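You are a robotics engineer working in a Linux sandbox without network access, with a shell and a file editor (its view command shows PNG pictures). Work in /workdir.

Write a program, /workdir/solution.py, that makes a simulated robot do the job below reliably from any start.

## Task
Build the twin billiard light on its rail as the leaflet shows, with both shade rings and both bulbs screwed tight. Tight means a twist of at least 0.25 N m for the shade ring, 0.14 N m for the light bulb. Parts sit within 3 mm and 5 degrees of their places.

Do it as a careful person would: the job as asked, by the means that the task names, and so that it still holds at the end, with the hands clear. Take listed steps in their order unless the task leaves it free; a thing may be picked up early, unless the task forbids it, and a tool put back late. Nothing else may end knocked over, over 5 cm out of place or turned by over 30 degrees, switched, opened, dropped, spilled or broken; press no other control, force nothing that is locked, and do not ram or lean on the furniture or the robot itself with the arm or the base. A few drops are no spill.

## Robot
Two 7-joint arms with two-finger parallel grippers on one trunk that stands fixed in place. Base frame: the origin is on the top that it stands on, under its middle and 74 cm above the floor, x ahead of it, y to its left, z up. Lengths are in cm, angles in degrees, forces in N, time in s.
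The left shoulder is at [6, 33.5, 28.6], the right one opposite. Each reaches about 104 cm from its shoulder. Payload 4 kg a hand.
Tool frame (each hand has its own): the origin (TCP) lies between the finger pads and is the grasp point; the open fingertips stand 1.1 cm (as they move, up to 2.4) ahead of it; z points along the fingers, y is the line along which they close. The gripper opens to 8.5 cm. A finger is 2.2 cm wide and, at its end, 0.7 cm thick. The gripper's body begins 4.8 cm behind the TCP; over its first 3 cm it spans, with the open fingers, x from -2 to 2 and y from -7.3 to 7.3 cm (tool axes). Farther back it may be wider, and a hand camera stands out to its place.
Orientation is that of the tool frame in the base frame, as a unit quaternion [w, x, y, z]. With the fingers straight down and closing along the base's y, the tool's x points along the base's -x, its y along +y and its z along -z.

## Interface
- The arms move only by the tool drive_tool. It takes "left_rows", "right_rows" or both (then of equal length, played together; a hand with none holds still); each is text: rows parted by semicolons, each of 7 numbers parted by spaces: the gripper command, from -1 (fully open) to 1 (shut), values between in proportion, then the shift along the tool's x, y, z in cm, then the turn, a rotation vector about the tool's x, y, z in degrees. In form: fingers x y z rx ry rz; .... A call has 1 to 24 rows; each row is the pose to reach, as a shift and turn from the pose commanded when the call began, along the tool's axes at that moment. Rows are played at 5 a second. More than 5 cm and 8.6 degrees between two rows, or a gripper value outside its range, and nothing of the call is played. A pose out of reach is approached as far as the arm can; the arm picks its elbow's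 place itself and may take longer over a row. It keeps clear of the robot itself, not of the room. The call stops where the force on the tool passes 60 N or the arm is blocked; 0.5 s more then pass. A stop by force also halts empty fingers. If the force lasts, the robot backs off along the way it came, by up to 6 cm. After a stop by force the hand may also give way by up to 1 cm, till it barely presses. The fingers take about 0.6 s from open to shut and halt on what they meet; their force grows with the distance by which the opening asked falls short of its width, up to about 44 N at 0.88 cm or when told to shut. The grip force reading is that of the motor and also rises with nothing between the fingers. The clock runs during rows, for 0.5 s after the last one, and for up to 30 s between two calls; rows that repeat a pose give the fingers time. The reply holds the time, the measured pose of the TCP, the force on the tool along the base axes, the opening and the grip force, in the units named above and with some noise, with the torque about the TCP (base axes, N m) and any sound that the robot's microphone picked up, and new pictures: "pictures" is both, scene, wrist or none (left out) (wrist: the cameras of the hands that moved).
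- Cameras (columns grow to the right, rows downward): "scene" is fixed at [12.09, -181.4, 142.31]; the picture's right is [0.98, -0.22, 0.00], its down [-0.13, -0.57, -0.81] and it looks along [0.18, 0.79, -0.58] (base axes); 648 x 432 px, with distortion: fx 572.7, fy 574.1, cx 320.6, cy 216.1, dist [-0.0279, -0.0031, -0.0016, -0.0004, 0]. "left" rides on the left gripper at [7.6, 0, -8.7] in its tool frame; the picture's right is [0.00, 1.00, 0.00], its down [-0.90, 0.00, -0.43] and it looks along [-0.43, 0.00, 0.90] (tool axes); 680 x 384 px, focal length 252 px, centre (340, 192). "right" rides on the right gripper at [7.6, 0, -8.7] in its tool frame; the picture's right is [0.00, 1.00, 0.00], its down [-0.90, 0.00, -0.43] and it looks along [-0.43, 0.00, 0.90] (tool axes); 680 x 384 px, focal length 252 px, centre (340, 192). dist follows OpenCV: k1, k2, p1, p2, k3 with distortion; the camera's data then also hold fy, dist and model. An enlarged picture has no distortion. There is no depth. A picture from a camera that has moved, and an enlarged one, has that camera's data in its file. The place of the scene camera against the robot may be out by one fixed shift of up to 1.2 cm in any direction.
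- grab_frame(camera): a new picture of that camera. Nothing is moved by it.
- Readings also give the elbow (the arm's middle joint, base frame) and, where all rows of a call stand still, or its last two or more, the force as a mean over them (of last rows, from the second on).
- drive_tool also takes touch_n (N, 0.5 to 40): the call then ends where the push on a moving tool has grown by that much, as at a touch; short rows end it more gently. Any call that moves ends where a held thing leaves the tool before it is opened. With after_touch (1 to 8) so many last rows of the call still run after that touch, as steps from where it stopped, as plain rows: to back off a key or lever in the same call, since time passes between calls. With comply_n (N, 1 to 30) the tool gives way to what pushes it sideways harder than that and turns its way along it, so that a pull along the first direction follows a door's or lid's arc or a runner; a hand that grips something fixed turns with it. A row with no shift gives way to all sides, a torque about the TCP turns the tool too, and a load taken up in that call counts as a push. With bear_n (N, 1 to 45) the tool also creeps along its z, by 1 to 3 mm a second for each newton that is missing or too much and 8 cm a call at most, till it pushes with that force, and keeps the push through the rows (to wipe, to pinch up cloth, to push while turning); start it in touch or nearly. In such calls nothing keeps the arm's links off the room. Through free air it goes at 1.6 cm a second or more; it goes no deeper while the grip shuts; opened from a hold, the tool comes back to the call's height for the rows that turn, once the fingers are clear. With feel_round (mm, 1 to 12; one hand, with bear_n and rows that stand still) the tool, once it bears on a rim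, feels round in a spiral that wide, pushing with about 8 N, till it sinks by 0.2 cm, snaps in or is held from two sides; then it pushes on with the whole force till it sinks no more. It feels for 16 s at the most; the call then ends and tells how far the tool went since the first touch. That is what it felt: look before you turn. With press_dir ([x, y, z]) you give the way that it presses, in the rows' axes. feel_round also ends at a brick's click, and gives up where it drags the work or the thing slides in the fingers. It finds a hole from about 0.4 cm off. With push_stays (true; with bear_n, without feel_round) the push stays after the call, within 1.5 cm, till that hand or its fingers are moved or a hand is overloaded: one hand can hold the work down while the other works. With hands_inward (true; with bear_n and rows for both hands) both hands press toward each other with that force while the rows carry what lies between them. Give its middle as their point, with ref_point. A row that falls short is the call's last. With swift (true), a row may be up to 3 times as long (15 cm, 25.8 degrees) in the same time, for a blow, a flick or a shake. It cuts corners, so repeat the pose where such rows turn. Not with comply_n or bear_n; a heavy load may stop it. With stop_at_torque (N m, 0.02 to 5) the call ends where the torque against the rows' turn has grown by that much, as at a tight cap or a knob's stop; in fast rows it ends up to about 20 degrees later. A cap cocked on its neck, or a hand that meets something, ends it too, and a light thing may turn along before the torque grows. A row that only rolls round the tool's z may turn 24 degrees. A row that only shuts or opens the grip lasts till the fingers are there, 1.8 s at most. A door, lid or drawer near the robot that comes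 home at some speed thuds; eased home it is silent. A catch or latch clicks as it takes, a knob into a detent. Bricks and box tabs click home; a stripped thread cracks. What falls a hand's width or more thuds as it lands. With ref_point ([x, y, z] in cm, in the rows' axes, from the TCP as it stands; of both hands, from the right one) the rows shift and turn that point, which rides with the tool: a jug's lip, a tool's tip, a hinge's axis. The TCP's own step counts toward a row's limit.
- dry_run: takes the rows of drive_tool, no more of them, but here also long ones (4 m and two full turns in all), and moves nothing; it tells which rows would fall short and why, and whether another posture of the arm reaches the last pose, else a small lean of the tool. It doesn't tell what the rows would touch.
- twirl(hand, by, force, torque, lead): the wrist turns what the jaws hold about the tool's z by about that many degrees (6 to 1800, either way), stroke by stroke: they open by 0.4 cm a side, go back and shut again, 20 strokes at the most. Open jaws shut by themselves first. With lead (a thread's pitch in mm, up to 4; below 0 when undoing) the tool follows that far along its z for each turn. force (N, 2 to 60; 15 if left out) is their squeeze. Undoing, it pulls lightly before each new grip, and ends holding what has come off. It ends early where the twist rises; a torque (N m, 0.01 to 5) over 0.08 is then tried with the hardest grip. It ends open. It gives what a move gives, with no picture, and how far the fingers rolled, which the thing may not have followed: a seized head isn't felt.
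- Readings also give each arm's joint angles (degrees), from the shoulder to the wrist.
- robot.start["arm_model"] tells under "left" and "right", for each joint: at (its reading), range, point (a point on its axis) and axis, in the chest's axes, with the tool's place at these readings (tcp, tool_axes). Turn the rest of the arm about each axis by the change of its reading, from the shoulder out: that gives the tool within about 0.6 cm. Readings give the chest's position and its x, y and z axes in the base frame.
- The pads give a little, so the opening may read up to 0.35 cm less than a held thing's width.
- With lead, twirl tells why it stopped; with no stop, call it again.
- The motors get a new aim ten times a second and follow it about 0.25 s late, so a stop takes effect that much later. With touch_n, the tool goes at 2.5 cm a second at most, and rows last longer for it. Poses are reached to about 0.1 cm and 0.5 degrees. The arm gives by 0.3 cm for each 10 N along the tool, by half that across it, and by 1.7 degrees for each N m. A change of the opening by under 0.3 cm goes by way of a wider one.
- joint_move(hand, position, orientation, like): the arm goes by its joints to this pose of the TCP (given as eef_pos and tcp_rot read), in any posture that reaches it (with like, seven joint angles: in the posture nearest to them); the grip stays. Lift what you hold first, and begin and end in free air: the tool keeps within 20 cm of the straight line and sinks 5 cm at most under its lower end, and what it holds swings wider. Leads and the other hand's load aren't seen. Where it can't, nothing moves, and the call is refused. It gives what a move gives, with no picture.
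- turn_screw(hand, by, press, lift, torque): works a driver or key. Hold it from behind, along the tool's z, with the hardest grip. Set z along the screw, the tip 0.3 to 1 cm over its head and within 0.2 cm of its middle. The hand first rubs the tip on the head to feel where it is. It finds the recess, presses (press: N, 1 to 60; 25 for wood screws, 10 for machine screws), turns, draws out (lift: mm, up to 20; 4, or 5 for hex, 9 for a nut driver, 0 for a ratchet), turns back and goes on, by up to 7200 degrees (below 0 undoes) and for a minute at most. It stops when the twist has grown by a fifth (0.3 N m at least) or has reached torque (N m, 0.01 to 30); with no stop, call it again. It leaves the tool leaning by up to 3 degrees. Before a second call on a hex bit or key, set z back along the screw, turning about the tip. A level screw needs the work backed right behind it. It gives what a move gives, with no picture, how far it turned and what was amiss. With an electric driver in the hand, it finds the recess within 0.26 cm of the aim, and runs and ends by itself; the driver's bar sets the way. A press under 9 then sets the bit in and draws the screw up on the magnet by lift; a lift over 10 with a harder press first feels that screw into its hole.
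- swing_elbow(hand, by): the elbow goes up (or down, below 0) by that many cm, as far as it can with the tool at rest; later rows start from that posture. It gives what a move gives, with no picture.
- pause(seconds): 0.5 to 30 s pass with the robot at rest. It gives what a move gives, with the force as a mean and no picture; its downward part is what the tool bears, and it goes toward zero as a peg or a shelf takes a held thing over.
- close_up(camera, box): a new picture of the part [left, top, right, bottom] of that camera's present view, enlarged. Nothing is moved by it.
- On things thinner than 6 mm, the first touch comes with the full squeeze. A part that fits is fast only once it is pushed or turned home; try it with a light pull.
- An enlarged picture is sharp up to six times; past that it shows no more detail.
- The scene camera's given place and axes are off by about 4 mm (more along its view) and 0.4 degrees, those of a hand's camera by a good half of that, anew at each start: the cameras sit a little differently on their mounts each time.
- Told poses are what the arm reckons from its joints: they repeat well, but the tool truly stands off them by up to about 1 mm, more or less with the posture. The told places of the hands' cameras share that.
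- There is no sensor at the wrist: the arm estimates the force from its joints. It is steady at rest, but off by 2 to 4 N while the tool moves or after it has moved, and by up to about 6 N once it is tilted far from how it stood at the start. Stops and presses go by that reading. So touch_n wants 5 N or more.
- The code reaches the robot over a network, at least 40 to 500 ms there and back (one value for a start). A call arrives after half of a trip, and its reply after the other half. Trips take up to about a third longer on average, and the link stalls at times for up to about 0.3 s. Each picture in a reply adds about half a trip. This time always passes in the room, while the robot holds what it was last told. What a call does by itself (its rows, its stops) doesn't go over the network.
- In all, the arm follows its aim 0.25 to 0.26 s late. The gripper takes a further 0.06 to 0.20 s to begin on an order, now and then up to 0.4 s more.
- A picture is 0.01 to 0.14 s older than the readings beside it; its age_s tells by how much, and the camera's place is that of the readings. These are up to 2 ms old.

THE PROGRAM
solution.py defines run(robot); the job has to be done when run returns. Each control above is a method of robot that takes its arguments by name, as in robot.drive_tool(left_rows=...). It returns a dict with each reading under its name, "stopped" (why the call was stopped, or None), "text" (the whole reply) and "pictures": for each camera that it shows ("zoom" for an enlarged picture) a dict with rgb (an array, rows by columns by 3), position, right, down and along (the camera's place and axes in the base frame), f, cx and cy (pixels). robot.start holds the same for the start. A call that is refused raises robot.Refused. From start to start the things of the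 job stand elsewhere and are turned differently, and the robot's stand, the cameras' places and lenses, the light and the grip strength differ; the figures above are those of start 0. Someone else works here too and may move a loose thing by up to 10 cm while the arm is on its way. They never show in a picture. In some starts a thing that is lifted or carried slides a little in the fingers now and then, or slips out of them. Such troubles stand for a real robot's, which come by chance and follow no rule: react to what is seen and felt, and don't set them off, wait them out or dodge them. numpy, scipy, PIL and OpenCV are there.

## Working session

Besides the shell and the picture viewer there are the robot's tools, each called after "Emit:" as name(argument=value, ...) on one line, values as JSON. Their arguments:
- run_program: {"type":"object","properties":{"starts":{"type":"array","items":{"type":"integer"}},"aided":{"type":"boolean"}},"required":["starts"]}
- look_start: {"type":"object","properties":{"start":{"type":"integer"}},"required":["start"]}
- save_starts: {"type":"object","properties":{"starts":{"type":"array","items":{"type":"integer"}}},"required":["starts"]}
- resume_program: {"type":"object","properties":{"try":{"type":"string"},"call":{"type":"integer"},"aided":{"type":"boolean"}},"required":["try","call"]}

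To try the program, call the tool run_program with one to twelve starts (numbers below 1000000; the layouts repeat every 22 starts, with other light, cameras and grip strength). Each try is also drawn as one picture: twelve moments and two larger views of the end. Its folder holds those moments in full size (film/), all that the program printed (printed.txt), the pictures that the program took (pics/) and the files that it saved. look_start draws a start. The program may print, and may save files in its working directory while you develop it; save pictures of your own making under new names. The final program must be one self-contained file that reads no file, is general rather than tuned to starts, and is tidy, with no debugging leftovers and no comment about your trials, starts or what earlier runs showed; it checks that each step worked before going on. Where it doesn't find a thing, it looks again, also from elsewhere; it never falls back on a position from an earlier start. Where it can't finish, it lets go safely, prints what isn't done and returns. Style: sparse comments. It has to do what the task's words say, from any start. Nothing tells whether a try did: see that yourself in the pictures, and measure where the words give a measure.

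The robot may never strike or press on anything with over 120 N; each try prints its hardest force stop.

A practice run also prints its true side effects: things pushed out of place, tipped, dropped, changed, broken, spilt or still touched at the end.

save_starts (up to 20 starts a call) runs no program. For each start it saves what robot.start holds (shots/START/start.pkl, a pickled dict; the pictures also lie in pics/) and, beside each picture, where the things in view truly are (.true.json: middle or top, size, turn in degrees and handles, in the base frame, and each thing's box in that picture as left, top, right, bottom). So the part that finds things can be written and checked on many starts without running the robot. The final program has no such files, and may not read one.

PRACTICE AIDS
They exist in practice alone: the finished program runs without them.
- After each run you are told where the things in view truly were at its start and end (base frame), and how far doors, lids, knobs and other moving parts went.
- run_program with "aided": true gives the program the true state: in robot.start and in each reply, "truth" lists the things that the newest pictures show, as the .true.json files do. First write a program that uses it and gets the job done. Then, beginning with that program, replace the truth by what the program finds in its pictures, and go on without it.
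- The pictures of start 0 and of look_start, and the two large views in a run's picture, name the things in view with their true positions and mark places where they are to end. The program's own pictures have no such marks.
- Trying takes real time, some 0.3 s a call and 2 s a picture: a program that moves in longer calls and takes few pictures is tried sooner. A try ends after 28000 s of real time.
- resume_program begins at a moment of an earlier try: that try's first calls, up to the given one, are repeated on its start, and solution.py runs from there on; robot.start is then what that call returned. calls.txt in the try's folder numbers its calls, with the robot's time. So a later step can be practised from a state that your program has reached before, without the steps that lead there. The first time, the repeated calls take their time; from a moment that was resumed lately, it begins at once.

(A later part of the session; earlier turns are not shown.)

Emit:
run_program(starts=[0,1,2,3,4,5,6,7,8,9,10,11], aided=true)

```text
start 0: the program ran to its end; ended at 803 s after 501 calls; force stops 0; side effects: none; picture: runs/029_start0/film.png
truly, at the start (base frame, cm): ribbed lamp collar middle [49.1, -17.3, 3.6], turned 135.0 degrees; shade gasket middle [42.8, -23.7, 4.4], turned 135.0 degrees; lamp shade middle [21.6, -20.2, 4.7], turned 135.0 degrees; brass washer middle [36.4, -30.1, 4.3], turned 135.0 degrees; ribbed lamp collar middle [68.2, 1.8, 3.6], turned 135.0 degrees; shade gasket middle [74.6, 8.1, 4.4], turned 135.0 degrees; lamp shade middle [71.1, 29.3, 4.7], turned 135.0 degrees; brass washer middle [81.0, 14.5, 4.3], turned 135.0 degrees; shade ring middle [30.1, -36.4, 2.4], turned 135.0 degrees; light bulb middle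 [55.9, -10.6, 6.0], turned 135.0 degrees; shade ring middle [87.3, 20.9, 2.4], turned 135.0 degrees; light bulb middle [61.5, -4.9, 6.0], turned 135.0 degrees; light rail middle [46.7, 4.2, 6.2], turned 45.0 degrees; billiard light leaflet middle [27.5, 29.6, 13.3], turned 44.0 degrees; lamp work board middle [50.6, 0.4, 2.3], turned 45.0 degrees
truly, at the end (base frame, cm): ribbed lamp collar middle [50.6, -18.1, 3.6], turned 136.0 degrees; shade gasket middle [42.8, -23.8, 4.4], turned 135.0 degrees; lamp shade middle [21.6, -20.2, 4.7], turned 135.0 degrees; brass washer middle [43.9, -16.2, 1.9], turned 58.0 degrees; ribbed lamp collar middle [68.2, 1.8, 3.6], turned 135.0 degrees; shade gasket middle [74.6, 8.1, 4.4], turned 135.0 degrees; lamp shade middle [71.1, 29.3, 4.7], turned 135.0 degrees; brass washer middle [81.0, 14.5, 4.3], turned 135.0 degrees; shade ring middle [30.1, -36.4, 2.4], turned 135.0 degrees; light bulb middle [55.9, -10.6, 6.0], turned 135.0 degrees; shade ring middle [87.3, 20.9, 2.4], turned 135.0 degrees; light bulb middle [61.5, -4.9, 6.0], turned 135.0 degrees; billiard light leaflet middle [27.5, 29.6, 13.3], turned 44.0 degrees; teal t-shirt middle [43.8, 67.7, 3.5], its own corners (two of the hem, then the upper outer ends) [[46.4, 73.7, 0.1], [46.1, 66.8, 0.1], [35.6, 61.0, 0.1], [39.4, 68.8, 0.1]], the middle of its top edge [41.2, 68.1, 7.7], 17% lying open
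Not fitted: collar, collar, gasket, gasket, shade, shade, washer, washer, ring, ring, bulb, bulb

start 1: the program ran to its end; ended at 920 s after 539 calls; force stops 0; side effects: none; picture: runs/029_start1/film.png
truly, at the start (base frame, cm): ribbed lamp collar middle [49.1, -17.3, 3.6], turned 135.0 degrees; shade gasket middle [42.8, -23.7, 4.4], turned 135.0 degrees; lamp shade middle [21.6, -20.2, 4.7], turned 135.0 degrees; brass washer middle [36.4, -30.1, 4.3], turned 135.0 degrees; ribbed lamp collar middle [68.2, 1.8, 3.6], turned 135.0 degrees; shade gasket middle [74.6, 8.1, 4.4], turned 135.0 degrees; lamp shade middle [71.1, 29.3, 4.7], turned 135.0 degrees; brass washer middle [81.0, 14.5, 4.3], turned 135.0 degrees; shade ring middle [30.1, -36.4, 2.4], turned 135.0 degrees; light bulb middle [55.9, -10.6, 6.0], turned 135.0 degrees; shade ring middle [87.3, 20.9, 2.4], turned 135.0 degrees; light bulb middle [61.5, -5.0, 6.0], turned 135.0 degrees; light rail middle [46.7, 4.2, 6.2], turned 45.0 degrees; billiard light leaflet middle [36.9, 33.2, 13.3], turned 41.0 degrees; lamp work board middle [50.6, 0.4, 2.3], turned 45.0 degrees
truly, at the end (base frame, cm): ribbed lamp collar middle [49.1, -17.3, 3.6], turned 135.0 degrees; shade gasket middle [42.8, -23.7, 4.4], turned 135.0 degrees; lamp shade middle [21.6, -20.2, 4.7], turned 135.0 degrees; brass washer middle [36.4, -30.1, 4.3], turned 135.0 degrees; ribbed lamp collar middle [68.2, 1.8, 3.6], turned 135.0 degrees; shade gasket middle [74.0, 9.2, 4.0], turned 130.0 degrees; lamp shade middle [71.1, 29.3, 4.7], turned 135.0 degrees; brass washer middle [70.0, 13.9, 1.9], turned -19.0 degrees; shade ring middle [30.1, -36.4, 2.4], turned 135.0 degrees; light bulb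 middle [55.9, -10.6, 6.0], turned 135.0 degrees; shade ring middle [87.3, 20.9, 2.4], turned 135.0 degrees; light bulb middle [61.5, -5.0, 6.0], turned 135.0 degrees; billiard light leaflet middle [36.9, 33.2, 13.3], turned 41.0 degrees; teal t-shirt middle [43.8, 67.7, 3.5], its own corners (two of the hem, then the upper outer ends) [[46.4, 73.7, 0.1], [46.1, 66.8, 0.1], [35.6, 61.0, 0.1], [39.4, 68.8, 0.1]], the middle of its top edge [41.2, 68.1, 7.7], 17% lying open
Not fitted: collar, collar, gasket, gasket, shade, shade, washer, washer, ring, ring, bulb, bulb

start 2: the program ran to its end; ended at 698 s after 529 calls; force stops 0; side effects: none; picture: runs/029_start2/film.png
truly, at the start (base frame, cm): ribbed lamp collar middle [49.1, -17.3, 3.6], turned 135.0 degrees; shade gasket middle [42.8, -23.7, 4.4], turned 135.0 degrees; lamp shade middle [21.6, -20.2, 4.7], turned 135.0 degrees; brass washer middle [36.4, -30.1, 4.3], turned 135.0 degrees; ribbed lamp collar middle [68.2, 1.8, 3.6], turned 135.0 degrees; shade gasket middle [74.6, 8.1, 4.4], turned 135.0 degrees; lamp shade middle [71.1, 29.3, 4.7], turned 135.0 degrees; brass washer middle [81.0, 14.5, 4.3], turned 135.0 degrees; shade ring middle [30.1, -36.4, 2.4], turned 135.0 degrees; light bulb middle [55.9, -10.6, 6.0], turned 135.0 degrees; shade ring middle [87.3, 20.9, 2.4], turned 135.0 degrees; light bulb middle [61.5, -5.0, 6.0], turned 135.0 degrees; teal t-shirt middle [43.8, 67.7, 3.5], its own corners (two of the hem, then the upper outer ends) [[46.4, 73.7, 0.1], [46.1, 66.8, 0.1], [35.6, 61.0, 0.1], [39.4, 68.8, 0.1]], the middle of its top edge [41.2, 68.1, 7.7], 17% lying open; polisher lid middle [2.9, 83.5, 33.1], turned to -0.0 degrees (shut 0.0, open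 102.0); polishing pad middle [2.8, 83.4, 25.6], turned to -0.0 degrees (shut 0.0, open 360.0); ball polisher middle [2.5, 83.1, 25.4], turned 135.0 degrees
truly, at the end (base frame, cm): ribbed lamp collar middle [50.0, -17.3, 3.6], turned 135.0 degrees; shade gasket middle [42.7, -24.0, 4.4], turned 135.0 degrees; lamp shade middle [21.6, -20.2, 4.7], turned 135.0 degrees; brass washer middle [44.0, -16.2, 1.9], turned 22.0 degrees; ribbed lamp collar middle [68.2, 1.8, 3.6], turned 135.0 degrees; shade gasket middle [74.6, 8.1, 4.4], turned 135.0 degrees; lamp shade middle [71.1, 29.3, 4.7], turned 135.0 degrees; brass washer middle [81.0, 14.5, 4.3], turned 135.0 degrees; shade ring middle [30.1, -36.4, 2.4], turned 135.0 degrees; light bulb middle [55.9, -10.6, 6.0], turned 135.0 degrees; shade ring middle [87.3, 20.9, 2.4], turned 135.0 degrees; light bulb middle [61.5, -4.9, 6.0], turned 135.0 degrees; teal t-shirt middle [43.8, 67.7, 3.5], its own corners (two of the hem, then the upper outer ends) [[46.4, 73.7, 0.1], [46.1, 66.8, 0.1], [35.6, 61.0, 0.1], [39.4, 68.8, 0.1]], the middle of its top edge [41.2, 68.1, 7.7], 17% lying open; billiard light leaflet middle [24.3, 17.2, 13.3], turned 49.0 degrees
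truly, parts that move: polisher lid turns from 0 (shut) to 102 (open) degrees: -0 at the start, -0 to -0 on the way, -0 at the end; polishing pad turns from 0 (shut) to 360 (open) degrees: -0 at the start, -0 to -0 on the way, -0 at the end
Not fitted: collar, collar, gasket, gasket, shade, shade, washer, washer, ring, ring, bulb, bulb

start 3: the program ran to its end; ended at 811 s after 550 calls; force stops 0; side effects: none; picture: runs/029_start3/film.png
truly, at the start (base frame, cm): ribbed lamp collar middle [49.1, -17.3, 3.6], turned 135.0 degrees; shade gasket middle [42.8, -23.7, 4.4], turned 135.0 degrees; lamp shade middle [21.6, -20.2, 4.7], turned 135.0 degrees; brass washer middle [36.4, -30.1, 4.3], turned 135.0 degrees; ribbed lamp collar middle [68.2, 1.8, 3.6], turned 135.0 degrees; shade gasket middle [74.6, 8.1, 4.4], turned 135.0 degrees; lamp shade middle [71.1, 29.3, 4.7], turned 135.0 degrees; brass washer middle [81.0, 14.5, 4.3], turned 135.0 degrees; shade ring middle [30.1, -36.4, 2.4], turned 135.0 degrees; light bulb middle [55.9, -10.6, 6.0], turned 135.0 degrees; shade ring middle [87.3, 20.9, 2.4], turned 135.0 degrees; light bulb middle [61.5, -5.0, 6.0], turned 135.0 degrees; light rail middle [46.7, 4.2, 6.2], turned 45.0 degrees; billiard light leaflet middle [34.3, 32.9, 13.3], turned 43.0 degrees; lamp work board middle [50.6, 0.4, 2.3], turned 45.0 degrees; teal t-shirt middle [43.8, 67.7, 3.5], its own corners (two of the hem, then the upper outer ends) [[46.4, 73.7, 0.1], [46.1, 66.8, 0.1], [35.6, 61.0, 0.1], [39.4, 68.8, 0.1]], the middle of its top edge [41.2, 68.1, 7.7], 17% lying open
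truly, at the end (base frame, cm): ribbed lamp collar middle [49.1, -17.3, 3.6], turned 135.0 degrees; shade gasket middle [42.8, -23.7, 4.4], turned 135.0 degrees; lamp shade middle [21.6, -20.2, 4.7], turned 135.0 degrees; brass washer middle [36.4, -30.1, 4.3], turned 135.0 degrees; ribbed lamp collar middle [68.2, 1.8, 3.6], turned 135.0 degrees; shade gasket middle [73.7, 9.0, 4.1], turned 116.0 degrees; lamp shade middle [71.1, 29.3, 4.7], turned 135.0 degrees; brass washer middle [70.0, 14.0, 1.9], turned 16.0 degrees; shade ring middle [30.1, -36.4, 2.4], turned 135.0 degrees; light bulb middle [55.9, -10.6, 6.0], turned 135.0 degrees; shade ring middle [87.3, 20.9, 2.4], turned 135.0 degrees; light bulb middle [61.5, -5.0, 6.0], turned 135.0 degrees; billiard light leaflet middle [34.3, 32.9, 13.3], turned 43.0 degrees; teal t-shirt middle [43.8, 67.7, 3.5], its own corners (two of the hem, then the upper outer ends) [[46.4, 73.7, 0.1], [46.1, 66.8, 0.1], [35.6, 61.0, 0.1], [39.4, 68.8, 0.1]], the middle of its top edge [41.2, 68.1, 7.7], 17% lying open
truly, parts that move: polisher lid turns from 0 (shut) to 102 (open) degrees: -0 at the start, -0 to -0 on the way, -0 at the end
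Not fitted: collar, collar, gasket, gasket, shade, shade, washer, washer, ring, ring, bulb, bulb

start 4: the program ran to its end; ended at 632 s after 379 calls; force stops 0; side effects: none; picture: runs/029_start4/film.png
truly, at the start (base frame, cm): ribbed lamp collar middle [49.1, -17.3, 3.6], turned 135.0 degrees; shade gasket middle [42.8, -23.7, 4.4], turned 135.0 degrees; lamp shade middle [21.6, -20.2, 4.7], turned 135.0 degrees; brass washer middle [36.4, -30.1, 4.3], turned 135.0 degrees; ribbed lamp collar middle [68.2, 1.8, 3.6], turned 135.0 degrees; shade gasket middle [74.6, 8.1, 4.4], turned 135.0 degrees; lamp shade middle [71.1, 29.3, 4.7], turned 135.0 degrees; brass washer middle [81.0, 14.5, 4.3], turned 135.0 degrees; shade ring middle [30.1, -36.4, 2.4], turned 135.0 degrees; light bulb middle [55.9, -10.6, 6.0], turned 135.0 degrees; shade ring middle [87.3, 20.9, 2.4], turned 135.0 degrees; light bulb middle [61.5, -4.9, 6.0], turned 135.0 degrees; billiard light leaflet middle [29.0, 28.3, 13.3], turned 41.0 degrees; light rail middle [46.7, 4.2, 6.2], turned 45.0 degrees; lamp work board middle [50.6, 0.4, 2.3], turned 45.0 degrees
truly, at the end (base frame, cm): ribbed lamp collar middle [37.9, -4.7, 6.6], turned 150.0 degrees; shade gasket middle [37.8, -4.5, 8.8], turned 154.0 degrees; lamp shade middle [37.9, -4.6, 12.0], turned 133.0 degrees; brass washer middle [42.4, -5.2, 10.6], turned 150.0 degrees; ribbed lamp collar middle [68.2, 1.8, 3.6], turned 135.0 degrees; shade gasket middle [74.6, 8.2, 4.4], turned 135.0 degrees; lamp shade middle [71.1, 29.3, 4.7], turned 135.0 degrees; brass washer middle [80.9, 14.5, 4.3], turned 135.0 degrees; shade ring middle [30.1, -36.4, 2.4], turned 135.0 degrees; light bulb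 middle [55.8, -10.6, 6.0], turned 135.0 degrees; shade ring middle [87.3, 20.9, 2.4], turned 135.0 degrees; light bulb middle [61.5, -4.9, 6.0], turned 135.0 degrees; billiard light leaflet middle [29.0, 28.3, 13.3], turned 41.0 degrees; teal t-shirt middle [43.8, 67.7, 3.5], its own corners (two of the hem, then the upper outer ends) [[46.4, 73.7, 0.1], [46.1, 66.8, 0.1], [35.6, 61.0, 0.1], [39.4, 68.8, 0.1]], the middle of its top edge [41.2, 68.1, 7.7], 17% lying open
Not fitted: collar, gasket, shade, washer, washer, ring, ring, bulb, bulb

start 5: the program ran to its end; ended at 436 s after 279 calls; force stops 0; side effects: none; picture: runs/029_start5/film.png
truly, at the start (base frame, cm): ribbed lamp collar middle [49.1, -17.3, 3.6], turned 135.0 degrees; shade gasket middle [42.8, -23.7, 4.4], turned 135.0 degrees; lamp shade middle [21.6, -20.2, 4.7], turned 135.0 degrees; brass washer middle [36.4, -30.1, 4.3], turned 135.0 degrees; ribbed lamp collar middle [68.2, 1.8, 3.6], turned 135.0 degrees; shade gasket middle [74.6, 8.1, 4.4], turned 135.0 degrees; lamp shade middle [71.1, 29.3, 4.7], turned 135.0 degrees; brass washer middle [81.0, 14.5, 4.3], turned 135.0 degrees; shade ring middle [30.1, -36.4, 2.4], turned 135.0 degrees; light bulb middle [55.9, -10.6, 6.0], turned 135.0 degrees; shade ring middle [87.3, 20.9, 2.4], turned 135.0 degrees; light bulb middle [61.5, -5.0, 6.0], turned 135.0 degrees; teal t-shirt middle [43.8, 67.7, 3.5], its own corners (two of the hem, then the upper outer ends) [[46.4, 73.7, 0.1], [46.1, 66.8, 0.1], [35.6, 61.0, 0.1], [39.4, 68.7, 0.1]], the middle of its top edge [41.2, 68.1, 7.7], 17% lying open; lamp work board middle [50.6, 0.4, 2.3], turned 45.0 degrees; polisher switch middle [-2.8, 66.5,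 21.0], turned to -24.0 degrees (shut -24.0, open 24.0); light rail middle [46.7, 4.2, 6.2], turned 45.0 degrees
truly, at the end (base frame, cm): ribbed lamp collar middle [49.1, -17.3, 3.6], turned 135.0 degrees; shade gasket middle [42.8, -23.7, 4.4], turned 135.0 degrees; lamp shade middle [21.6, -20.2, 4.7], turned 135.0 degrees; brass washer middle [36.4, -30.1, 4.3], turned 135.0 degrees; ribbed lamp collar middle [55.5, 13.1, 6.6], turned 119.0 degrees; lamp shade middle [55.5, 13.0, 12.0], turned 136.0 degrees; brass washer middle [60.1, 13.3, 10.6], turned 127.0 degrees; shade ring middle [30.0, -36.4, 2.4], turned 135.0 degrees; light bulb middle [55.9, -10.6, 6.0], turned 135.0 degrees; shade ring middle [87.3, 20.8, 2.4], turned 135.0 degrees; light bulb middle [61.5, -5.0, 6.0], turned 135.0 degrees; teal t-shirt middle [43.8, 67.7, 3.5], its own corners (two of the hem, then the upper outer ends) [[46.4, 73.7, 0.1], [46.1, 66.8, 0.1], [35.6, 61.0, 0.1], [39.4, 68.7, 0.1]], the middle of its top edge [41.2, 68.1, 7.7], 17% lying open
truly, parts that move: polisher switch turns from -24 (shut) to 24 (open) degrees: -24 at the start, -24 to -24 on the way, -24 at the end
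Giving up: a pose is out of the left arm's reach
Not fitted: collar, gasket, shade, washer, washer, ring, ring, bulb, bulb

start 6: the program ran to its end; ended at 617 s after 392 calls; force stops 0; side effects: none; picture: runs/029_start6/film.png
truly, at the start (base frame, cm): ribbed lamp collar middle [49.1, -17.3, 3.6], turned 135.0 degrees; shade gasket middle [42.8, -23.7, 4.4], turned 135.0 degrees; lamp shade middle [21.6, -20.2, 4.7], turned 135.0 degrees; brass washer middle [36.4, -30.1, 4.3], turned 135.0 degrees; ribbed lamp collar middle [68.2, 1.8, 3.6], turned 135.0 degrees; shade gasket middle [74.6, 8.1, 4.4], turned 135.0 degrees; lamp shade middle [71.1, 29.3, 4.7], turned 135.0 degrees; brass washer middle [81.0, 14.5, 4.3], turned 135.0 degrees; shade ring middle [30.1, -36.4, 2.4], turned 135.0 degrees; light bulb middle [55.9, -10.6, 6.0], turned 135.0 degrees; shade ring middle [87.3, 20.9, 2.4], turned 135.0 degrees; light bulb middle [61.5, -5.0, 6.0], turned 135.0 degrees; light rail middle [46.7, 4.2, 6.2], turned 45.0 degrees; billiard light leaflet middle [24.9, 24.8, 13.3], turned 46.0 degrees; lamp work board middle [50.6, 0.4, 2.3], turned 45.0 degrees
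truly, at the end (base frame, cm): ribbed lamp collar middle [37.9, -4.6, 6.6], turned 150.0 degrees; shade gasket middle [37.9, -4.7, 8.8], turned 150.0 degrees; lamp shade middle [37.9, -4.6, 12.0], turned 133.0 degrees; brass washer middle [39.0, -6.8, 10.3], turned 129.0 degrees; ribbed lamp collar middle [68.2, 1.8, 3.6], turned 135.0 degrees; shade gasket middle [74.6, 8.1, 4.4], turned 135.0 degrees; lamp shade middle [71.1, 29.3, 4.7], turned 135.0 degrees; brass washer middle [81.0, 14.5, 4.3], turned 135.0 degrees; shade ring middle [30.1, -36.4, 2.4], turned 135.0 degrees; light bulb middle [55.9, -10.6, 6.0], turned 135.0 degrees; shade ring middle [87.3, 20.9, 2.4], turned 135.0 degrees; light bulb middle [61.5, -5.0, 6.0], turned 135.0 degrees; billiard light leaflet middle [24.9, 24.8, 13.3], turned 46.0 degrees; teal t-shirt middle [43.8, 67.7, 3.5], its own corners (two of the hem, then the upper outer ends) [[46.4, 73.7, 0.1], [46.1, 66.8, 0.1], [35.6, 61.0, 0.1], [39.4, 68.8, 0.1]], the middle of its top edge [41.2, 68.1, 7.7], 17% lying open
Not fitted: collar, gasket, shade, washer, washer, ring, ring, bulb, bulb

start 7: the program ran to its end; ended at 511 s after 315 calls; force stops 0; side effects: none; picture: runs/029_start7/film.png
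truly, at the start (base frame, cm): ribbed lamp collar middle [49.1, -17.3, 3.6], turned 135.0 degrees; shade gasket middle [42.8, -23.7, 4.4], turned 135.0 degrees; lamp shade middle [21.6, -20.2, 4.7], turned 135.0 degrees; brass washer middle [36.4, -30.1, 4.3], turned 135.0 degrees; ribbed lamp collar middle [68.2, 1.8, 3.6], turned 135.0 degrees; shade gasket middle [74.6, 8.1, 4.4], turned 135.0 degrees; lamp shade middle [71.1, 29.3, 4.7], turned 135.0 degrees; brass washer middle [81.0, 14.5, 4.3], turned 135.0 degrees; shade ring middle [30.1, -36.4, 2.4], turned 135.0 degrees; light bulb middle [55.9, -10.6, 6.0], turned 135.0 degrees; shade ring middle [87.3, 20.9, 2.4], turned 135.0 degrees; light bulb middle [61.5, -5.0, 6.0], turned 135.0 degrees; light rail middle [46.7, 4.2, 6.2], turned 45.0 degrees; billiard light leaflet middle [22.8, 22.9, 13.3], turned 45.0 degrees; lamp work board middle [50.6, 0.4, 2.3], turned 45.0 degrees
truly, at the end (base frame, cm): ribbed lamp collar middle [49.1, -17.3, 3.6], turned 135.0 degrees; shade gasket middle [42.8, -23.7, 4.4], turned 135.0 degrees; lamp shade middle [21.6, -20.2, 4.7], turned 135.0 degrees; brass washer middle [36.4, -30.0, 4.3], turned 135.0 degrees; ribbed lamp collar middle [55.6, 13.1, 6.6], turned 120.0 degrees; shade gasket middle [55.5, 13.0, 8.8], turned 90.0 degrees; lamp shade middle [55.6, 13.1, 12.0], turned 136.0 degrees; brass washer middle [55.5, 15.4, 10.3], turned 130.0 degrees; shade ring middle [30.1, -36.4, 2.4], turned 135.0 degrees; light bulb middle [55.9, -10.6, 6.0], turned 135.0 degrees; shade ring middle [87.3, 20.9, 2.4], turned 135.0 degrees; light bulb middle [61.5, -4.9, 6.0], turned 135.0 degrees; billiard light leaflet middle [22.8, 22.9, 13.3], turned 45.0 degrees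; teal t-shirt middle [43.8, 67.7, 3.5], its own corners (two of the hem, then the upper outer ends) [[46.4, 73.7, 0.1], [46.1, 66.8, 0.1], [35.6, 61.0, 0.1], [39.4, 68.8, 0.1]], the middle of its top edge [41.2, 68.1, 7.7], 17% lying open
Not fitted: collar, gasket, shade, washer, washer, ring, ring, bulb, bulb

start 8: the program ran to its end; ended at 1003 s after 261 calls; force stops 0; side effects: none; picture: runs/029_start8/film.png
truly, at the start (base frame, cm): ribbed lamp collar middle [49.1, -17.3, 3.6], turned 135.0 degrees; shade gasket middle [42.8, -23.7, 4.4], turned 135.0 degrees; lamp shade middle [21.6, -20.2, 4.7], turned 135.0 degrees; brass washer middle [36.4, -30.1, 4.3], turned 135.0 degrees; ribbed lamp collar middle [68.2, 1.8, 3.6], turned 135.0 degrees; shade gasket middle [74.6, 8.1, 4.4], turned 135.0 degrees; lamp shade middle [71.1, 29.3, 4.7], turned 135.0 degrees; brass washer middle [81.0, 14.5, 4.3], turned 135.0 degrees; shade ring middle [30.1, -36.4, 2.4], turned 135.0 degrees; light bulb middle [55.9, -10.6, 6.0], turned 135.0 degrees; shade ring middle [87.3, 20.9, 2.4], turned 135.0 degrees; light bulb middle [61.5, -5.0, 6.0], turned 135.0 degrees; light rail middle [46.7, 4.2, 6.2], turned 45.0 degrees; billiard light leaflet middle [25.0, 22.5, 13.3], turned 34.0 degrees; lamp work board middle [50.6, 0.4, 2.3], turned 45.0 degrees
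truly, at the end (base frame, cm): ribbed lamp collar middle [49.1, -17.3, 3.6], turned 135.0 degrees; shade gasket middle [42.8, -23.7, 4.4], turned 135.0 degrees; lamp shade middle [21.6, -20.2, 4.7], turned 135.0 degrees; brass washer middle [36.4, -30.1, 4.3], turned 135.0 degrees; ribbed lamp collar middle [62.6, 4.8, 4.6], turned 43.0 degrees; shade gasket middle [74.6, 8.1, 4.4], turned 135.0 degrees; lamp shade middle [71.1, 29.3, 4.7], turned 135.0 degrees; brass washer middle [81.0, 14.5, 4.3], turned 135.0 degrees; shade ring middle [30.1, -36.4, 2.4], turned 135.0 degrees; light bulb middle [55.9, -10.6, 6.0], turned 135.0 degrees; shade ring middle [87.3, 20.9, 2.4], turned 135.0 degrees; light bulb middle [61.5, -5.0, 6.0], turned 135.0 degrees; billiard light leaflet middle [25.0, 22.5, 13.3], turned 34.0 degrees; teal t-shirt middle [43.8, 67.7, 3.5], its own corners (two of the hem, then the upper outer ends) [[46.4, 73.7, 0.1], [46.1, 66.8, 0.1], [35.6, 61.0, 0.1], [39.4, 68.8, 0.1]], the middle of its top edge [41.2, 68.1, 7.7], 17% lying open
Looking again: the left arm stopped: the held thing left the tool
Looking again: the collar lies where no hand can take it
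Looking again: the collar lies where no hand can take it
Looking again: the collar lies where no hand can take it
Looking again: the collar lies where no hand can take it
Looking again: the collar lies where no hand can take it
Looking again: the collar lies where no hand can take it
Looking again: the collar lies where no hand can take it
Looking again: the collar lies where no hand can take it
Looking again: the collar lies where no hand can take it
Looking again: the collar lies where no hand can take it
Giving up: the collar doesn't come to sit right
Not fitted: collar, collar

start 9: the program ran to its end; ended at 847 s after 317 calls; force stops 0; side effects: none; picture: runs/029_start9/film.png
truly, at the start (base frame, cm): ribbed lamp collar middle [49.1, -17.3, 3.6], turned 135.0 degrees; shade gasket middle [42.8, -23.7, 4.4], turned 135.0 degrees; lamp shade middle [21.6, -20.2, 4.7], turned 135.0 degrees; brass washer middle [36.4, -30.1, 4.3], turned 135.0 degrees; ribbed lamp collar middle [68.2, 1.8, 3.6], turned 135.0 degrees; shade gasket middle [74.6, 8.1, 4.4], turned 135.0 degrees; lamp shade middle [71.1, 29.3, 4.7], turned 135.0 degrees; brass washer middle [81.0, 14.5, 4.3], turned 135.0 degrees; shade ring middle [30.1, -36.4, 2.4], turned 135.0 degrees; light bulb middle [55.9, -10.6, 6.0], turned 135.0 degrees; shade ring middle [87.3, 20.9, 2.4], turned 135.0 degrees; light bulb middle [61.5, -5.0, 6.0], turned 135.0 degrees; light rail middle [46.7, 4.2, 6.2], turned 45.0 degrees; billiard light leaflet middle [30.7, 28.6, 13.3], turned 56.0 degrees; lamp work board middle [50.6, 0.4, 2.3], turned 45.0 degrees
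truly, at the end (base frame, cm): ribbed lamp collar middle [37.8, -4.6, 6.6], turned 42.0 degrees; shade gasket middle [43.0, -23.8, 4.4], turned 140.0 degrees; lamp shade middle [21.3, -20.5, 4.7], turned 134.0 degrees; brass washer middle [36.4, -30.1, 4.3], turned 135.0 degrees; ribbed lamp collar middle [55.6, 13.1, 6.6], turned 172.0 degrees; shade gasket middle [74.6, 8.1, 4.4], turned 135.0 degrees; lamp shade middle [71.1, 29.3, 4.7], turned 135.0 degrees; brass washer middle [81.0, 14.5, 4.3], turned 135.0 degrees; shade ring middle [30.1, -36.4, 2.4], turned 135.0 degrees; light bulb middle [55.9, -10.6, 6.0], turned 135.0 degrees; shade ring middle [87.3, 20.9, 2.4], turned 135.0 degrees; light bulb middle [61.5, -5.0, 6.0], turned 135.0 degrees; billiard light leaflet middle [30.7, 28.6, 13.3], turned 56.0 degrees; teal t-shirt middle [43.8, 67.7, 3.5], its own corners (two of the hem, then the upper outer ends) [[46.4, 73.7, 0.1], [46.1, 66.8, 0.1], [35.6, 61.0, 0.1], [39.4, 68.8, 0.1]], the middle of its top edge [41.2, 68.1, 7.7], 17% lying open
Looking again: the left arm stopped: the held thing left the tool
Looking again: the left arm stopped: the held thing left the tool
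Looking again: the left arm stopped: the held thing left the tool
Looking again: the right arm stopped: the held thing left the tool
Looking again: the right arm stopped: the held thing left the tool
Looking again: the rows must be a list of 1 to 24 entries
The light is built; both rings and both bulbs are tight.

start 10: the program ran to its end; ended at 1006 s after 351 calls; force stops 0; side effects: none; picture: runs/029_start10/film.png
truly, at the start (base frame, cm): ribbed lamp collar middle [49.1, -17.3, 3.6], turned 135.0 degrees; shade gasket middle [42.8, -23.7, 4.4], turned 135.0 degrees; lamp shade middle [21.6, -20.2, 4.7], turned 135.0 degrees; brass washer middle [36.4, -30.1, 4.3], turned 135.0 degrees; ribbed lamp collar middle [68.2, 1.8, 3.6], turned 135.0 degrees; shade gasket middle [74.6, 8.1, 4.4], turned 135.0 degrees; lamp shade middle [71.1, 29.3, 4.7], turned 135.0 degrees; brass washer middle [81.0, 14.5, 4.3], turned 135.0 degrees; shade ring middle [30.1, -36.4, 2.4], turned 135.0 degrees; light bulb middle [55.9, -10.6, 6.0], turned 135.0 degrees; shade ring middle [87.3, 20.9, 2.4], turned 135.0 degrees; light bulb middle [61.5, -5.0, 6.0], turned 135.0 degrees; teal t-shirt middle [43.8, 67.7, 3.5], its own corners (two of the hem, then the upper outer ends) [[46.4, 73.7, 0.1], [46.1, 66.8, 0.1], [35.6, 61.0, 0.1], [39.4, 68.8, 0.1]], the middle of its top edge [41.2, 68.1, 7.7], 17% lying open; light rail middle [46.7, 4.2, 6.2], turned 45.0 degrees; lamp work board middle [50.6, 0.4, 2.3], turned 45.0 degrees
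truly, at the end (base frame, cm): ribbed lamp collar middle [37.9, -4.6, 6.6], turned 79.0 degrees; shade gasket middle [42.8, -24.0, 4.4], turned 135.0 degrees; lamp shade middle [21.6, -20.2, 4.7], turned 135.0 degrees; brass washer middle [36.4, -30.1, 4.3], turned 135.0 degrees; ribbed lamp collar middle [55.6, 13.0, 6.6], turned 168.0 degrees; shade gasket middle [74.6, 8.1, 4.4], turned 135.0 degrees; lamp shade middle [71.1, 29.3, 4.7], turned 135.0 degrees; brass washer middle [81.0, 14.5, 4.3], turned 135.0 degrees; shade ring middle [30.1, -36.4, 2.4], turned 135.0 degrees; light bulb middle [55.9, -10.6, 6.0], turned 135.0 degrees; shade ring middle [87.3, 20.9, 2.4], turned 135.0 degrees; light bulb middle [61.5, -5.0, 6.0], turned 135.0 degrees; billiard light leaflet middle [31.4, 25.9, 13.3], turned 48.0 degrees; teal t-shirt middle [43.8, 67.7, 3.5], its own corners (two of the hem, then the upper outer ends) [[46.4, 73.7, 0.1], [46.1, 66.8, 0.1], [35.6, 61.0, 0.1], [39.4, 68.8, 0.1]], the middle of its top edge [41.2, 68.1, 7.7], 17% lying open
Looking again: the left arm stopped: the held thing left the tool
Looking again: the left arm stopped: the held thing left the tool
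Looking again: the left arm stopped: the held thing left the tool
Looking again: the right arm stopped: the held thing left the tool
Looking again: the right arm stopped: the held thing left the tool
Looking again: a pose is out of the right arm's reach
Looking again: the right arm stopped: the held thing left the tool
The light is built; both rings and both bulbs are tight.

start 11: the program ran to its end; ended at 830 s after 316 calls; force stops 0; side effects: none; picture: runs/029_start11/film.png
truly, at the start (base frame, cm): ribbed lamp collar middle [49.1, -17.3, 3.6], turned 135.0 degrees; shade gasket middle [42.8, -23.7, 4.4], turned 135.0 degrees; lamp shade middle [21.6, -20.2, 4.7], turned 135.0 degrees; brass washer middle [36.4, -30.1, 4.3], turned 135.0 degrees; ribbed lamp collar middle [68.2, 1.8, 3.6], turned 135.0 degrees; shade gasket middle [74.6, 8.1, 4.4], turned 135.0 degrees; lamp shade middle [71.1, 29.3, 4.7], turned 135.0 degrees; brass washer middle [81.0, 14.5, 4.3], turned 135.0 degrees; shade ring middle [30.1, -36.4, 2.4], turned 135.0 degrees; light bulb middle [55.9, -10.6, 6.0], turned 135.0 degrees; shade ring middle [87.3, 20.9, 2.4], turned 135.0 degrees; light bulb middle [61.5, -4.9, 6.0], turned 135.0 degrees; light rail middle [46.7, 4.2, 6.2], turned 45.0 degrees; billiard light leaflet middle [32.1, 29.2, 13.3], turned 32.0 degrees; lamp work board middle [50.6, 0.4, 2.3], turned 45.0 degrees
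truly, at the end (base frame, cm): ribbed lamp collar middle [37.9, -4.5, 6.6], turned 180.0 degrees; shade gasket middle [42.8, -23.7, 4.4], turned 135.0 degrees; lamp shade middle [21.6, -20.2, 4.7], turned 135.0 degrees; brass washer middle [36.4, -30.1, 4.3], turned 135.0 degrees; ribbed lamp collar middle [55.6, 13.1, 6.6], turned 134.0 degrees; shade gasket middle [74.6, 8.1, 4.4], turned 135.0 degrees; lamp shade middle [71.1, 29.3, 4.7], turned 135.0 degrees; brass washer middle [81.0, 14.5, 4.3], turned 135.0 degrees; shade ring middle [30.1, -36.4, 2.4], turned 135.0 degrees; light bulb middle [55.9, -10.6, 6.0], turned 135.0 degrees; shade ring middle [87.3, 20.9, 2.4], turned 135.0 degrees; light bulb middle [61.5, -4.9, 6.0], turned 135.0 degrees; billiard light leaflet middle [32.1, 29.2, 13.3], turned 32.0 degrees; teal t-shirt middle [43.8, 67.7, 3.5], its own corners (two of the hem, then the upper outer ends) [[46.4, 73.7, 0.1], [46.1, 66.8, 0.1], [35.6, 61.0, 0.1], [39.4, 68.8, 0.1]], the middle of its top edge [41.2, 68.1, 7.7], 17% lying open
Looking again: the left arm stopped: the held thing left the tool
Looking again: the left arm stopped: the held thing left the tool
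Looking again: the left arm stopped: the held thing left the tool
Looking again: the right arm stopped: the held thing left the tool
Looking again: the right arm stopped: the held thing left the tool
Looking again: the right arm stopped: the held thing left the tool
The light is built; both rings and both bulbs are tight.
```

```bash
cd /workdir; grep -h "^LAB" runs/029_start[0-3]/log.txt | sed "s/[{}',:]//g" | awk '{k=$3" "$5" "$7; r=($8=="True")?"+":($10=="fingers"&&$11=="missed")?"M":"?"; v[k]=v[k] r} END{for(k in v)print k,v[k]}' | sort -n | paste - - - - - -; grep -h "^LAB.*False" runs/029_start[0-3]/log.txt | grep -v missed | cut -c1-130; for s in 4 5 6 7; do echo == $s; grep -h "^LAB\|^tilt\|^choose washer" runs/029_start$s/log.txt | sed "s/[{}',:]//g; s/  */ /g" | awk '/^tilt/{t=$2" "substr($3,1,4)} /^choose/{c=$4} /^LAB/{print t,c,$3,$5,$6,$7,$8,$9,$10,$11,$12,$13,$14}'; done
```

```text
0 full -0.12 ++++	0 full 0.0 ++++	0 gentle -0.12 ++++	0 gentle 0.0 ++++	0 two -0.12 ++++	0 two 0.0 ++++
5 full -0.12 M++M	5 full 0.0 M+M+	5 gentle -0.12 ??+?	5 gentle 0.0 ?+++	5 two -0.12 +???	5 two 0.0 ?+++
15 full -0.12 M++M	15 full 0.0 +++M	15 gentle -0.12 ?+++	15 gentle 0.0 ++?+	15 two -0.12 ++++	15 two 0.0 +???
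30 full -0.12 ++++	30 full 0.0 +++M	30 gentle -0.12 ??++	30 gentle 0.0 ++++	30 two -0.12 ++++	30 two 0.0 ?+++
LAB {'lean': 5, 'close': 'gentle', 'dz': -0.12} False the washer has left the fingers
LAB {'lean': 5, 'close': 'gentle', 'dz': 0.0} False the washer has left the fingers
LAB {'lean': 5, 'close': 'two', 'dz': 0.0} False the washer has left the fingers
LAB {'lean': 30, 'close': 'gentle', 'dz': -0.12} False the washer isn't where it was
LAB {'lean': 15, 'close': 'gentle', 'dz': -0.12} False the washer has left the fingers
LAB {'lean': 30, 'close': 'two', 'dz': 0.0} False the washer isn't where it was
LAB {'lean': 5, 'close': 'two', 'dz': -0.12} False the washer has left the fingers
LAB {'lean': 15, 'close': 'two', 'dz': 0.0} False the washer has left the fingers
LAB {'lean': 30, 'close': 'gentle', 'dz': -0.12} False the washer has left the fingers
LAB {'lean': 5, 'close': 'gentle', 'dz': -0.12} False the washer has left the fingers
LAB {'lean': 5, 'close': 'two', 'dz': -0.12} False ERR [-0.22  0.07  0.72] tilt 0/0
LAB {'lean': 15, 'close': 'two', 'dz': 0.0} False the washer has left the fingers
LAB {'lean': 15, 'close': 'gentle', 'dz': 0.0} False the right arm stopped: stopped in row 2 (right hand): the held thing left the
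LAB {'lean': 5, 'close': 'two', 'dz': -0.12} False the washer has left the fingers
LAB {'lean': 5, 'close': 'gentle', 'dz': -0.12} False the washer has left the fingers
LAB {'lean': 15, 'close': 'two', 'dz': 0.0} False the washer has left the fingers
== 4
27 4.60 22.6 wall full True ERR [ 0.07 -0.13 -0.05] tilt 27/29 
27 4.64 18.9 wall5 full True ERR [ 0.17 -0.06 -0.17] tilt 26/28 
27 4.65 22.0 wall gentle True ERR [-0.03 -0.18 -0.06] tilt 27/29  
27 4.65 18.7 wall5 full True ERR [ 0.04 -0.06 -0.03] tilt 27/28 
27 4.65 18.9 wall5 gentle True ERR [-0.05 -0.18 -0.06] tilt 26/29  
27 4.63 18.8 wall gentle True ERR [-0.29 -0.22 0.04] tilt 27/32  
27 4.63 20.9 dia gentle True ERR [ 0.06 0.04 -0.07] tilt 28/28 
27 4.62 20.1 dia full True ERR [-0.08 0.04 -0.09] tilt 28/28  
27 4.66 19.1 wall full True ERR [-0.2 -0.04 0.04] tilt 27/29  
27 4.71 18.9 wall5 gentle True ERR [-0.41 0.02 0.18] tilt 26/31  
27 4.61 18.6 dia gentle True ERR [ 0. -0.07 -0.19] tilt 26/27 
27 4.63 19.5 dia full True ERR [-0.06 0.12 -0.13] tilt 27/28  
== 5
27 4.50 23.3 wall gentle True ERR [-0.27 -0.12 0. ] tilt 28/31 
27 4.60 17.6 dia full True ERR [-0.02 0.04 0. ] tilt 28/27 
27 4.54 14.4 dia full True ERR [ 0.03 0.04 -0.09] tilt 28/27 
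27 4.58 16.8 wall5 gentle True ERR [-0.04 -0.11 -0.15] tilt 27/29  
27 4.55 16.5 dia gentle True ERR [-0. 0.03 -0.12] tilt 28/28  
27 4.56 19.8 wall5 full True ERR [-0.07 -0.07 -0.11] tilt 27/29  
== 6
26 4.66 17.4 wall5 gentle True ERR [-0.12 0.09 0.01] tilt 26/26  
26 4.69 20.8 dia full True ERR [-0.04 -0.07 -0.03] tilt 27/26  
19 2.65 6.8 wall gentle False the washer has left the fingers  
19 2.72 9.3 wall gentle True ERR [-0.06 -0. -0.27] tilt 10/19  
26 4.68 22.3 dia full True ERR [ 0.02 0.1 -0.03] tilt 27/26 
14 4.68 12.3 wall5 full True ERR [-0.09 -0.05 -0.07] tilt 12/15  
20 2.51 4.8 dia gentle True ERR [ 0.22 -0.04 -0.44] tilt 8/20 
19 2.50 19.6 wall full False the fingers missed the washer   
19 2.60 7.9 wall full False the washer has left the fingers  
19 2.80 67.9 wall5 gentle False the washer lies where no hand can take
20 2.30 4.8 dia gentle True ERR [ 0.08 -0.1 0.01] tilt 2/20 
19 2.50 15.3 wall5 full False the washer isnt where it was  
== 7
20 2.29 23.9 wall gentle False the washer isnt where it was  
20 2.29 5.0 dia full False the washer isnt where it was  
20 2.29 21.9 wall gentle False the washer isnt where it was  
20 2.29 14.0 wall5 gentle False the washer isnt where it was  
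20 2.29 5.0 dia full False the washer isnt where it was  
20 2.29 5.0 dia gentle False the washer isnt where it was  
20 2.29 21.3 wall full False the washer isnt where it was  
20 2.29 24.2 wall full False the washer isnt where it was  
20 2.29 14.0 wall5 full False the washer isnt where it was  
20 2.29 5.0 dia gentle False the washer isnt where it was  
20 2.29 14.0 wall5 gentle False the washer isnt where it was  
20 2.29 14.0 wall5 full False the washer isnt where it was  
```

```bash
cd /workdir
for s in 9 10 11; do echo == $s; W=135 ./ev 029_start$s '^(survey|calib|confirm|put|shade check|held|search|FORCED|FIT|TROUBLE.*left the tool$)' ; done
```

```text
== 9
choose collar left 1.5 [68.09 1.74 5.56] yaw 0 z [0.17 0. -0.98] 5.8 False [29. 60. 0. 56. 6. 56. -32.]
closer [61.3 6.64 3.71] [-0.01 -0. 1. ] 0.85 ERR [-0. -0.06 0.11] tilt 0/0
choose collar left 2.9 [61.3 6.64 5.4 ] yaw -30 z [0. 0. -1.] 5.8 False [25. 55. 0. 66. -0. 59. 5.]
closer [60.12 7.86 3.71] [-0.01 -0. 1. ] 0.86 ERR [0.02 -0.04 0.11] tilt 0/0
choose collar left 5.8 [60.12 7.86 5.4 ] yaw -45 z [0. 0. -1.] 5.8 False [25. 53. 0. 71. -0. 56. 20.]
closer [60.06 7.88 3.69] [-0.01 0. 1. ] 0.86 ERR [0.06 -0.02 0.09] tilt 1/0
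choose collar left 12.4 [60.29 7.01 5.4 ] yaw -75 z [0. 0. -1.] 5.8 False [25. 54. 0. 70. -0. 57. 50.]
socket [0.01 -0.03 -0. ] 0.84
socket [-0.03 0.01 -0. ] 0.9
inspect collar [0.09 -0.03 0.07] 0.82 askew [0.07 -0.06 0.07] 1 0.83 -0.003 ERR [0.02 -0.12 0.07] tilt 0/0
choose collar right 0.1 [49.08 -17.55 5.4 ] yaw 30 z [0. 0. -1.] 5.8 False [20. 39. 0. 103. -0. 38. 10.]
closer [49.07 -17.28 3.6 ] [-0. 0. 1.] 0.86 ERR [-0.03 0.02 0. ] tilt 0/0
choose collar right 3.1 [49.07 -17.28 5.4 ] yaw 0 z [0. 0. -1.] 5.8 False [20. 39. 0. 103. -0. 38. -20.]
closer [38.68 -19.39 4.52] [-0.46 -0.89 -0. ] 0.63 ERR [-0.02 0.01 0.02] tilt 90/90
choose collar right 20.9 [39.02 -18.38 5.17] yaw 54 z [-0.03 -0.54 -0.84] 5.8 False [43. 46. 0. 103. 26. 59. -4.]
261 drive_tool REFUSED the rows must be a list of 1 to 24 entries
TROUBLE the rows must be a list of 1 to 24 entries
closer [38.56 -19.46 4.62] [0.49 0.87 -0.06] 0.58 ERR [-0.04 -0.06 0.12] tilt 93/90
choose collar right 30.7 [39.61 -17.89 5.03] yaw 71 z [-0.49 -0.43 -0.76] 5.8 False [30. 57. 0. 81. 7. 83. 31.]
socket [0.03 -0.03 -0. ] 0.89
socket [-0.01 0.04 -0. ] 0.89
inspect collar [-0.04 -0.03 0. ] 0.86 askew [-0.02 -0.02 -0. ] 0 0.86 -0.004 ERR [-0.02 0. 0. ] tilt 0/0
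== 10
choose collar left 1.4 [67.58 1.61 5.56] yaw 0 z [0.17 0. -0.98] 5.8 False [29. 59. 0. 57. 6. 55. -32.]
closer [66.82 2.75 3.57] [-0.01 -0. 1. ] 0.86 ERR [0.02 -0.05 -0.03] tilt 0/0
choose collar left 4.5 [66.79 2.81 5.49] yaw -60 z [0.04 -0.08 -1. ] 5.8 False [25. 61. 0. 53. -3. 62. 36.]
closer [61.14 7.1 3.55] [-0.01 -0. 1. ] 0.83 ERR [0.04 -0.1 -0.05] tilt 0/0
choose collar left 5.7 [61.14 7.1 5.4 ] yaw -30 z [0. 0. -1.] 5.8 False [25. 55. 0. 68. 0. 58. 5.]
closer [61.12 7.06 3.56] [-0. 0. 1.] 0.84 ERR [0.02 -0.14 -0.04] tilt 0/0
choose collar left 8.8 [61.12 7.06 5.4 ] yaw -60 z [0. 0. -1.] 5.8 False [25. 55. 0. 68. 0. 58. 35.]
socket [0.01 0.03 -0. ] 0.8
socket [-0. -0.03 -0. ] 0.88
inspect collar [0.03 -0.04 -0.01] 0.81 askew [0.05 -0.06 0.03] 0 0.81 -0.006 ERR [-0.08 -0.06 -0.01] tilt 0/0
choose collar right 0.1 [48.62 -17.31 5.4 ] yaw 30 z [0. 0. -1.] 5.8 False [20. 39. 0. 104. 0. 37. 10.]
closer [33.11 -12.06 7.55] [-0.61 -0.79 -0.02] 0.69 ERR [-0.09 0.04 -0.05] tilt 91/91
choose collar right 14.9 [34.18 -10.68 8.02] yaw 52 z [-0.3 -0.38 -0.88] 5.8 False [42. 45. 0. 93. 5. 70. 7.]
closer [38.52 -19.66 4.62] [-0.45 0.89 -0. ] 0.64 ERR [-0.08 0.04 0.02] tilt 90/90
choose collar right 15.5 [39.46 -21.5 5.29] yaw -63 z [-0.37 0.73 -0.57] 5.8 False [-14. 56. 0. 103. -41. 70. -17.]
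TROUBLE a pose is out of the right arm's reach
closer [38.16 -19.84 4.61] [-0.46 0.89 0. ] 0.63 ERR [-0.04 0.06 0.01] tilt 90/90
choose collar right 21.2 [38.53 -20.94 5.26] yaw -52 z [-0.08 0.61 -0.79] 5.8 False [-11. 41. 0. 125. -57. 44. 5.]
closer [38.7 -16.29 3.62] [0. -0. 1.] 0.86 ERR [-0.1 0.11 0.02] tilt 0/180
choose collar right 11.8 [38.7 -16.29 5.4 ] yaw -15 z [0. 0. -1.] 5.8 False [27. 32. 0. 121. 0. 27. -42.]
socket [0.01 0.03 -0. ] 0.92
socket [0. -0.03 -0. ] 0.89
inspect collar [0.03 0.02 0.02] 0.85 askew [0.04 0.03 0.04] 0 0.85 0.0 ERR [-0.09 0.11 0.02] tilt 0/180
== 11
choose collar left 1.5 [68.09 1.69 5.56] yaw 0 z [0.17 0. -0.98] 5.8 False [29. 60. 0. 56. 6. 56. -32.]
closer [64.12 4.7 3.65] [-0. -0. 1.] 0.87 ERR [0.02 -0. 0.05] tilt 0/0
choose collar left 3.1 [64.12 4.7 5.4 ] yaw -45 z [0. 0. -1.] 5.8 False [26. 60. 0. 56. 0. 64. 19.]
closer [63.56 5.02 3.66] [-0. -0. 1.] 0.87 ERR [-0.04 -0.08 0.06] tilt 0/0
choose collar left 6.0 [63.56 5.02 5.4 ] yaw -15 z [0. 0. -1.] 5.8 False [26. 59. 0. 58. 0. 63. -11.]
closer [62.04 6.31 3.65] [-0. -0. 1.] 0.85 ERR [-0.06 0.01 0.05] tilt 0/0
choose collar left 8.5 [62.04 6.31 5.4 ] yaw -30 z [0. 0. -1.] 5.8 False [25. 56. 0. 64. 0. 60. 5.]
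socket [0.04 -0.02 -0. ] 0.85
socket [-0.05 0.01 -0. ] 0.9
inspect collar [0.06 0.01 0.04] 0.83 askew [0.04 0. 0.05] 0 0.83 0.001 ERR [-0.07 -0.03 0.04] tilt 0/0
choose collar right 0.1 [49.13 -17.3 5.4 ] yaw 30 z [0. 0. -1.] 5.8 False [20. 39. 0. 103. -0. 38. 10.]
closer [41.74 -12.76 3.57] [-0. 0. 1.] 0.88 ERR [-0.06 -0.06 -0.03] tilt 0/0
choose collar right 3.4 [41.74 -12.76 5.4 ] yaw -15 z [0. 0. -1.] 5.8 False [29. 35. 0. 113. -0. 32. -44.]
closer [41.68 -12.8 3.6 ] [-0. 0. 1.] 0.88 ERR [-0.02 0. -0. ] tilt 0/0
choose collar right 6.4 [41.68 -12.8 5.4 ] yaw -45 z [0. 0. -1.] 5.8 False [29. 35. 0. 113. -0. 32. -74.]
closer [37.1 -9.54 6.6 ] [-0. 0. 1.] 0.84 ERR [0. -0.04 0. ] tilt 0/0
choose collar right 8.6 [37.1 -9.54 8.4 ] yaw 60 z [0. 0. -1.] 5.8 False [37. 30. 0. 115. -0. 35. 23.]
socket [0.01 0.02 -0. ] 0.91
socket [-0.01 0.01 -0. ] 0.89
inspect collar [0.03 0.05 0.01] 0.85 askew [0.07 0.05 0.03] 0 0.86 0.004 ERR [-0.07 -0.03 0.01] tilt 0/0
```

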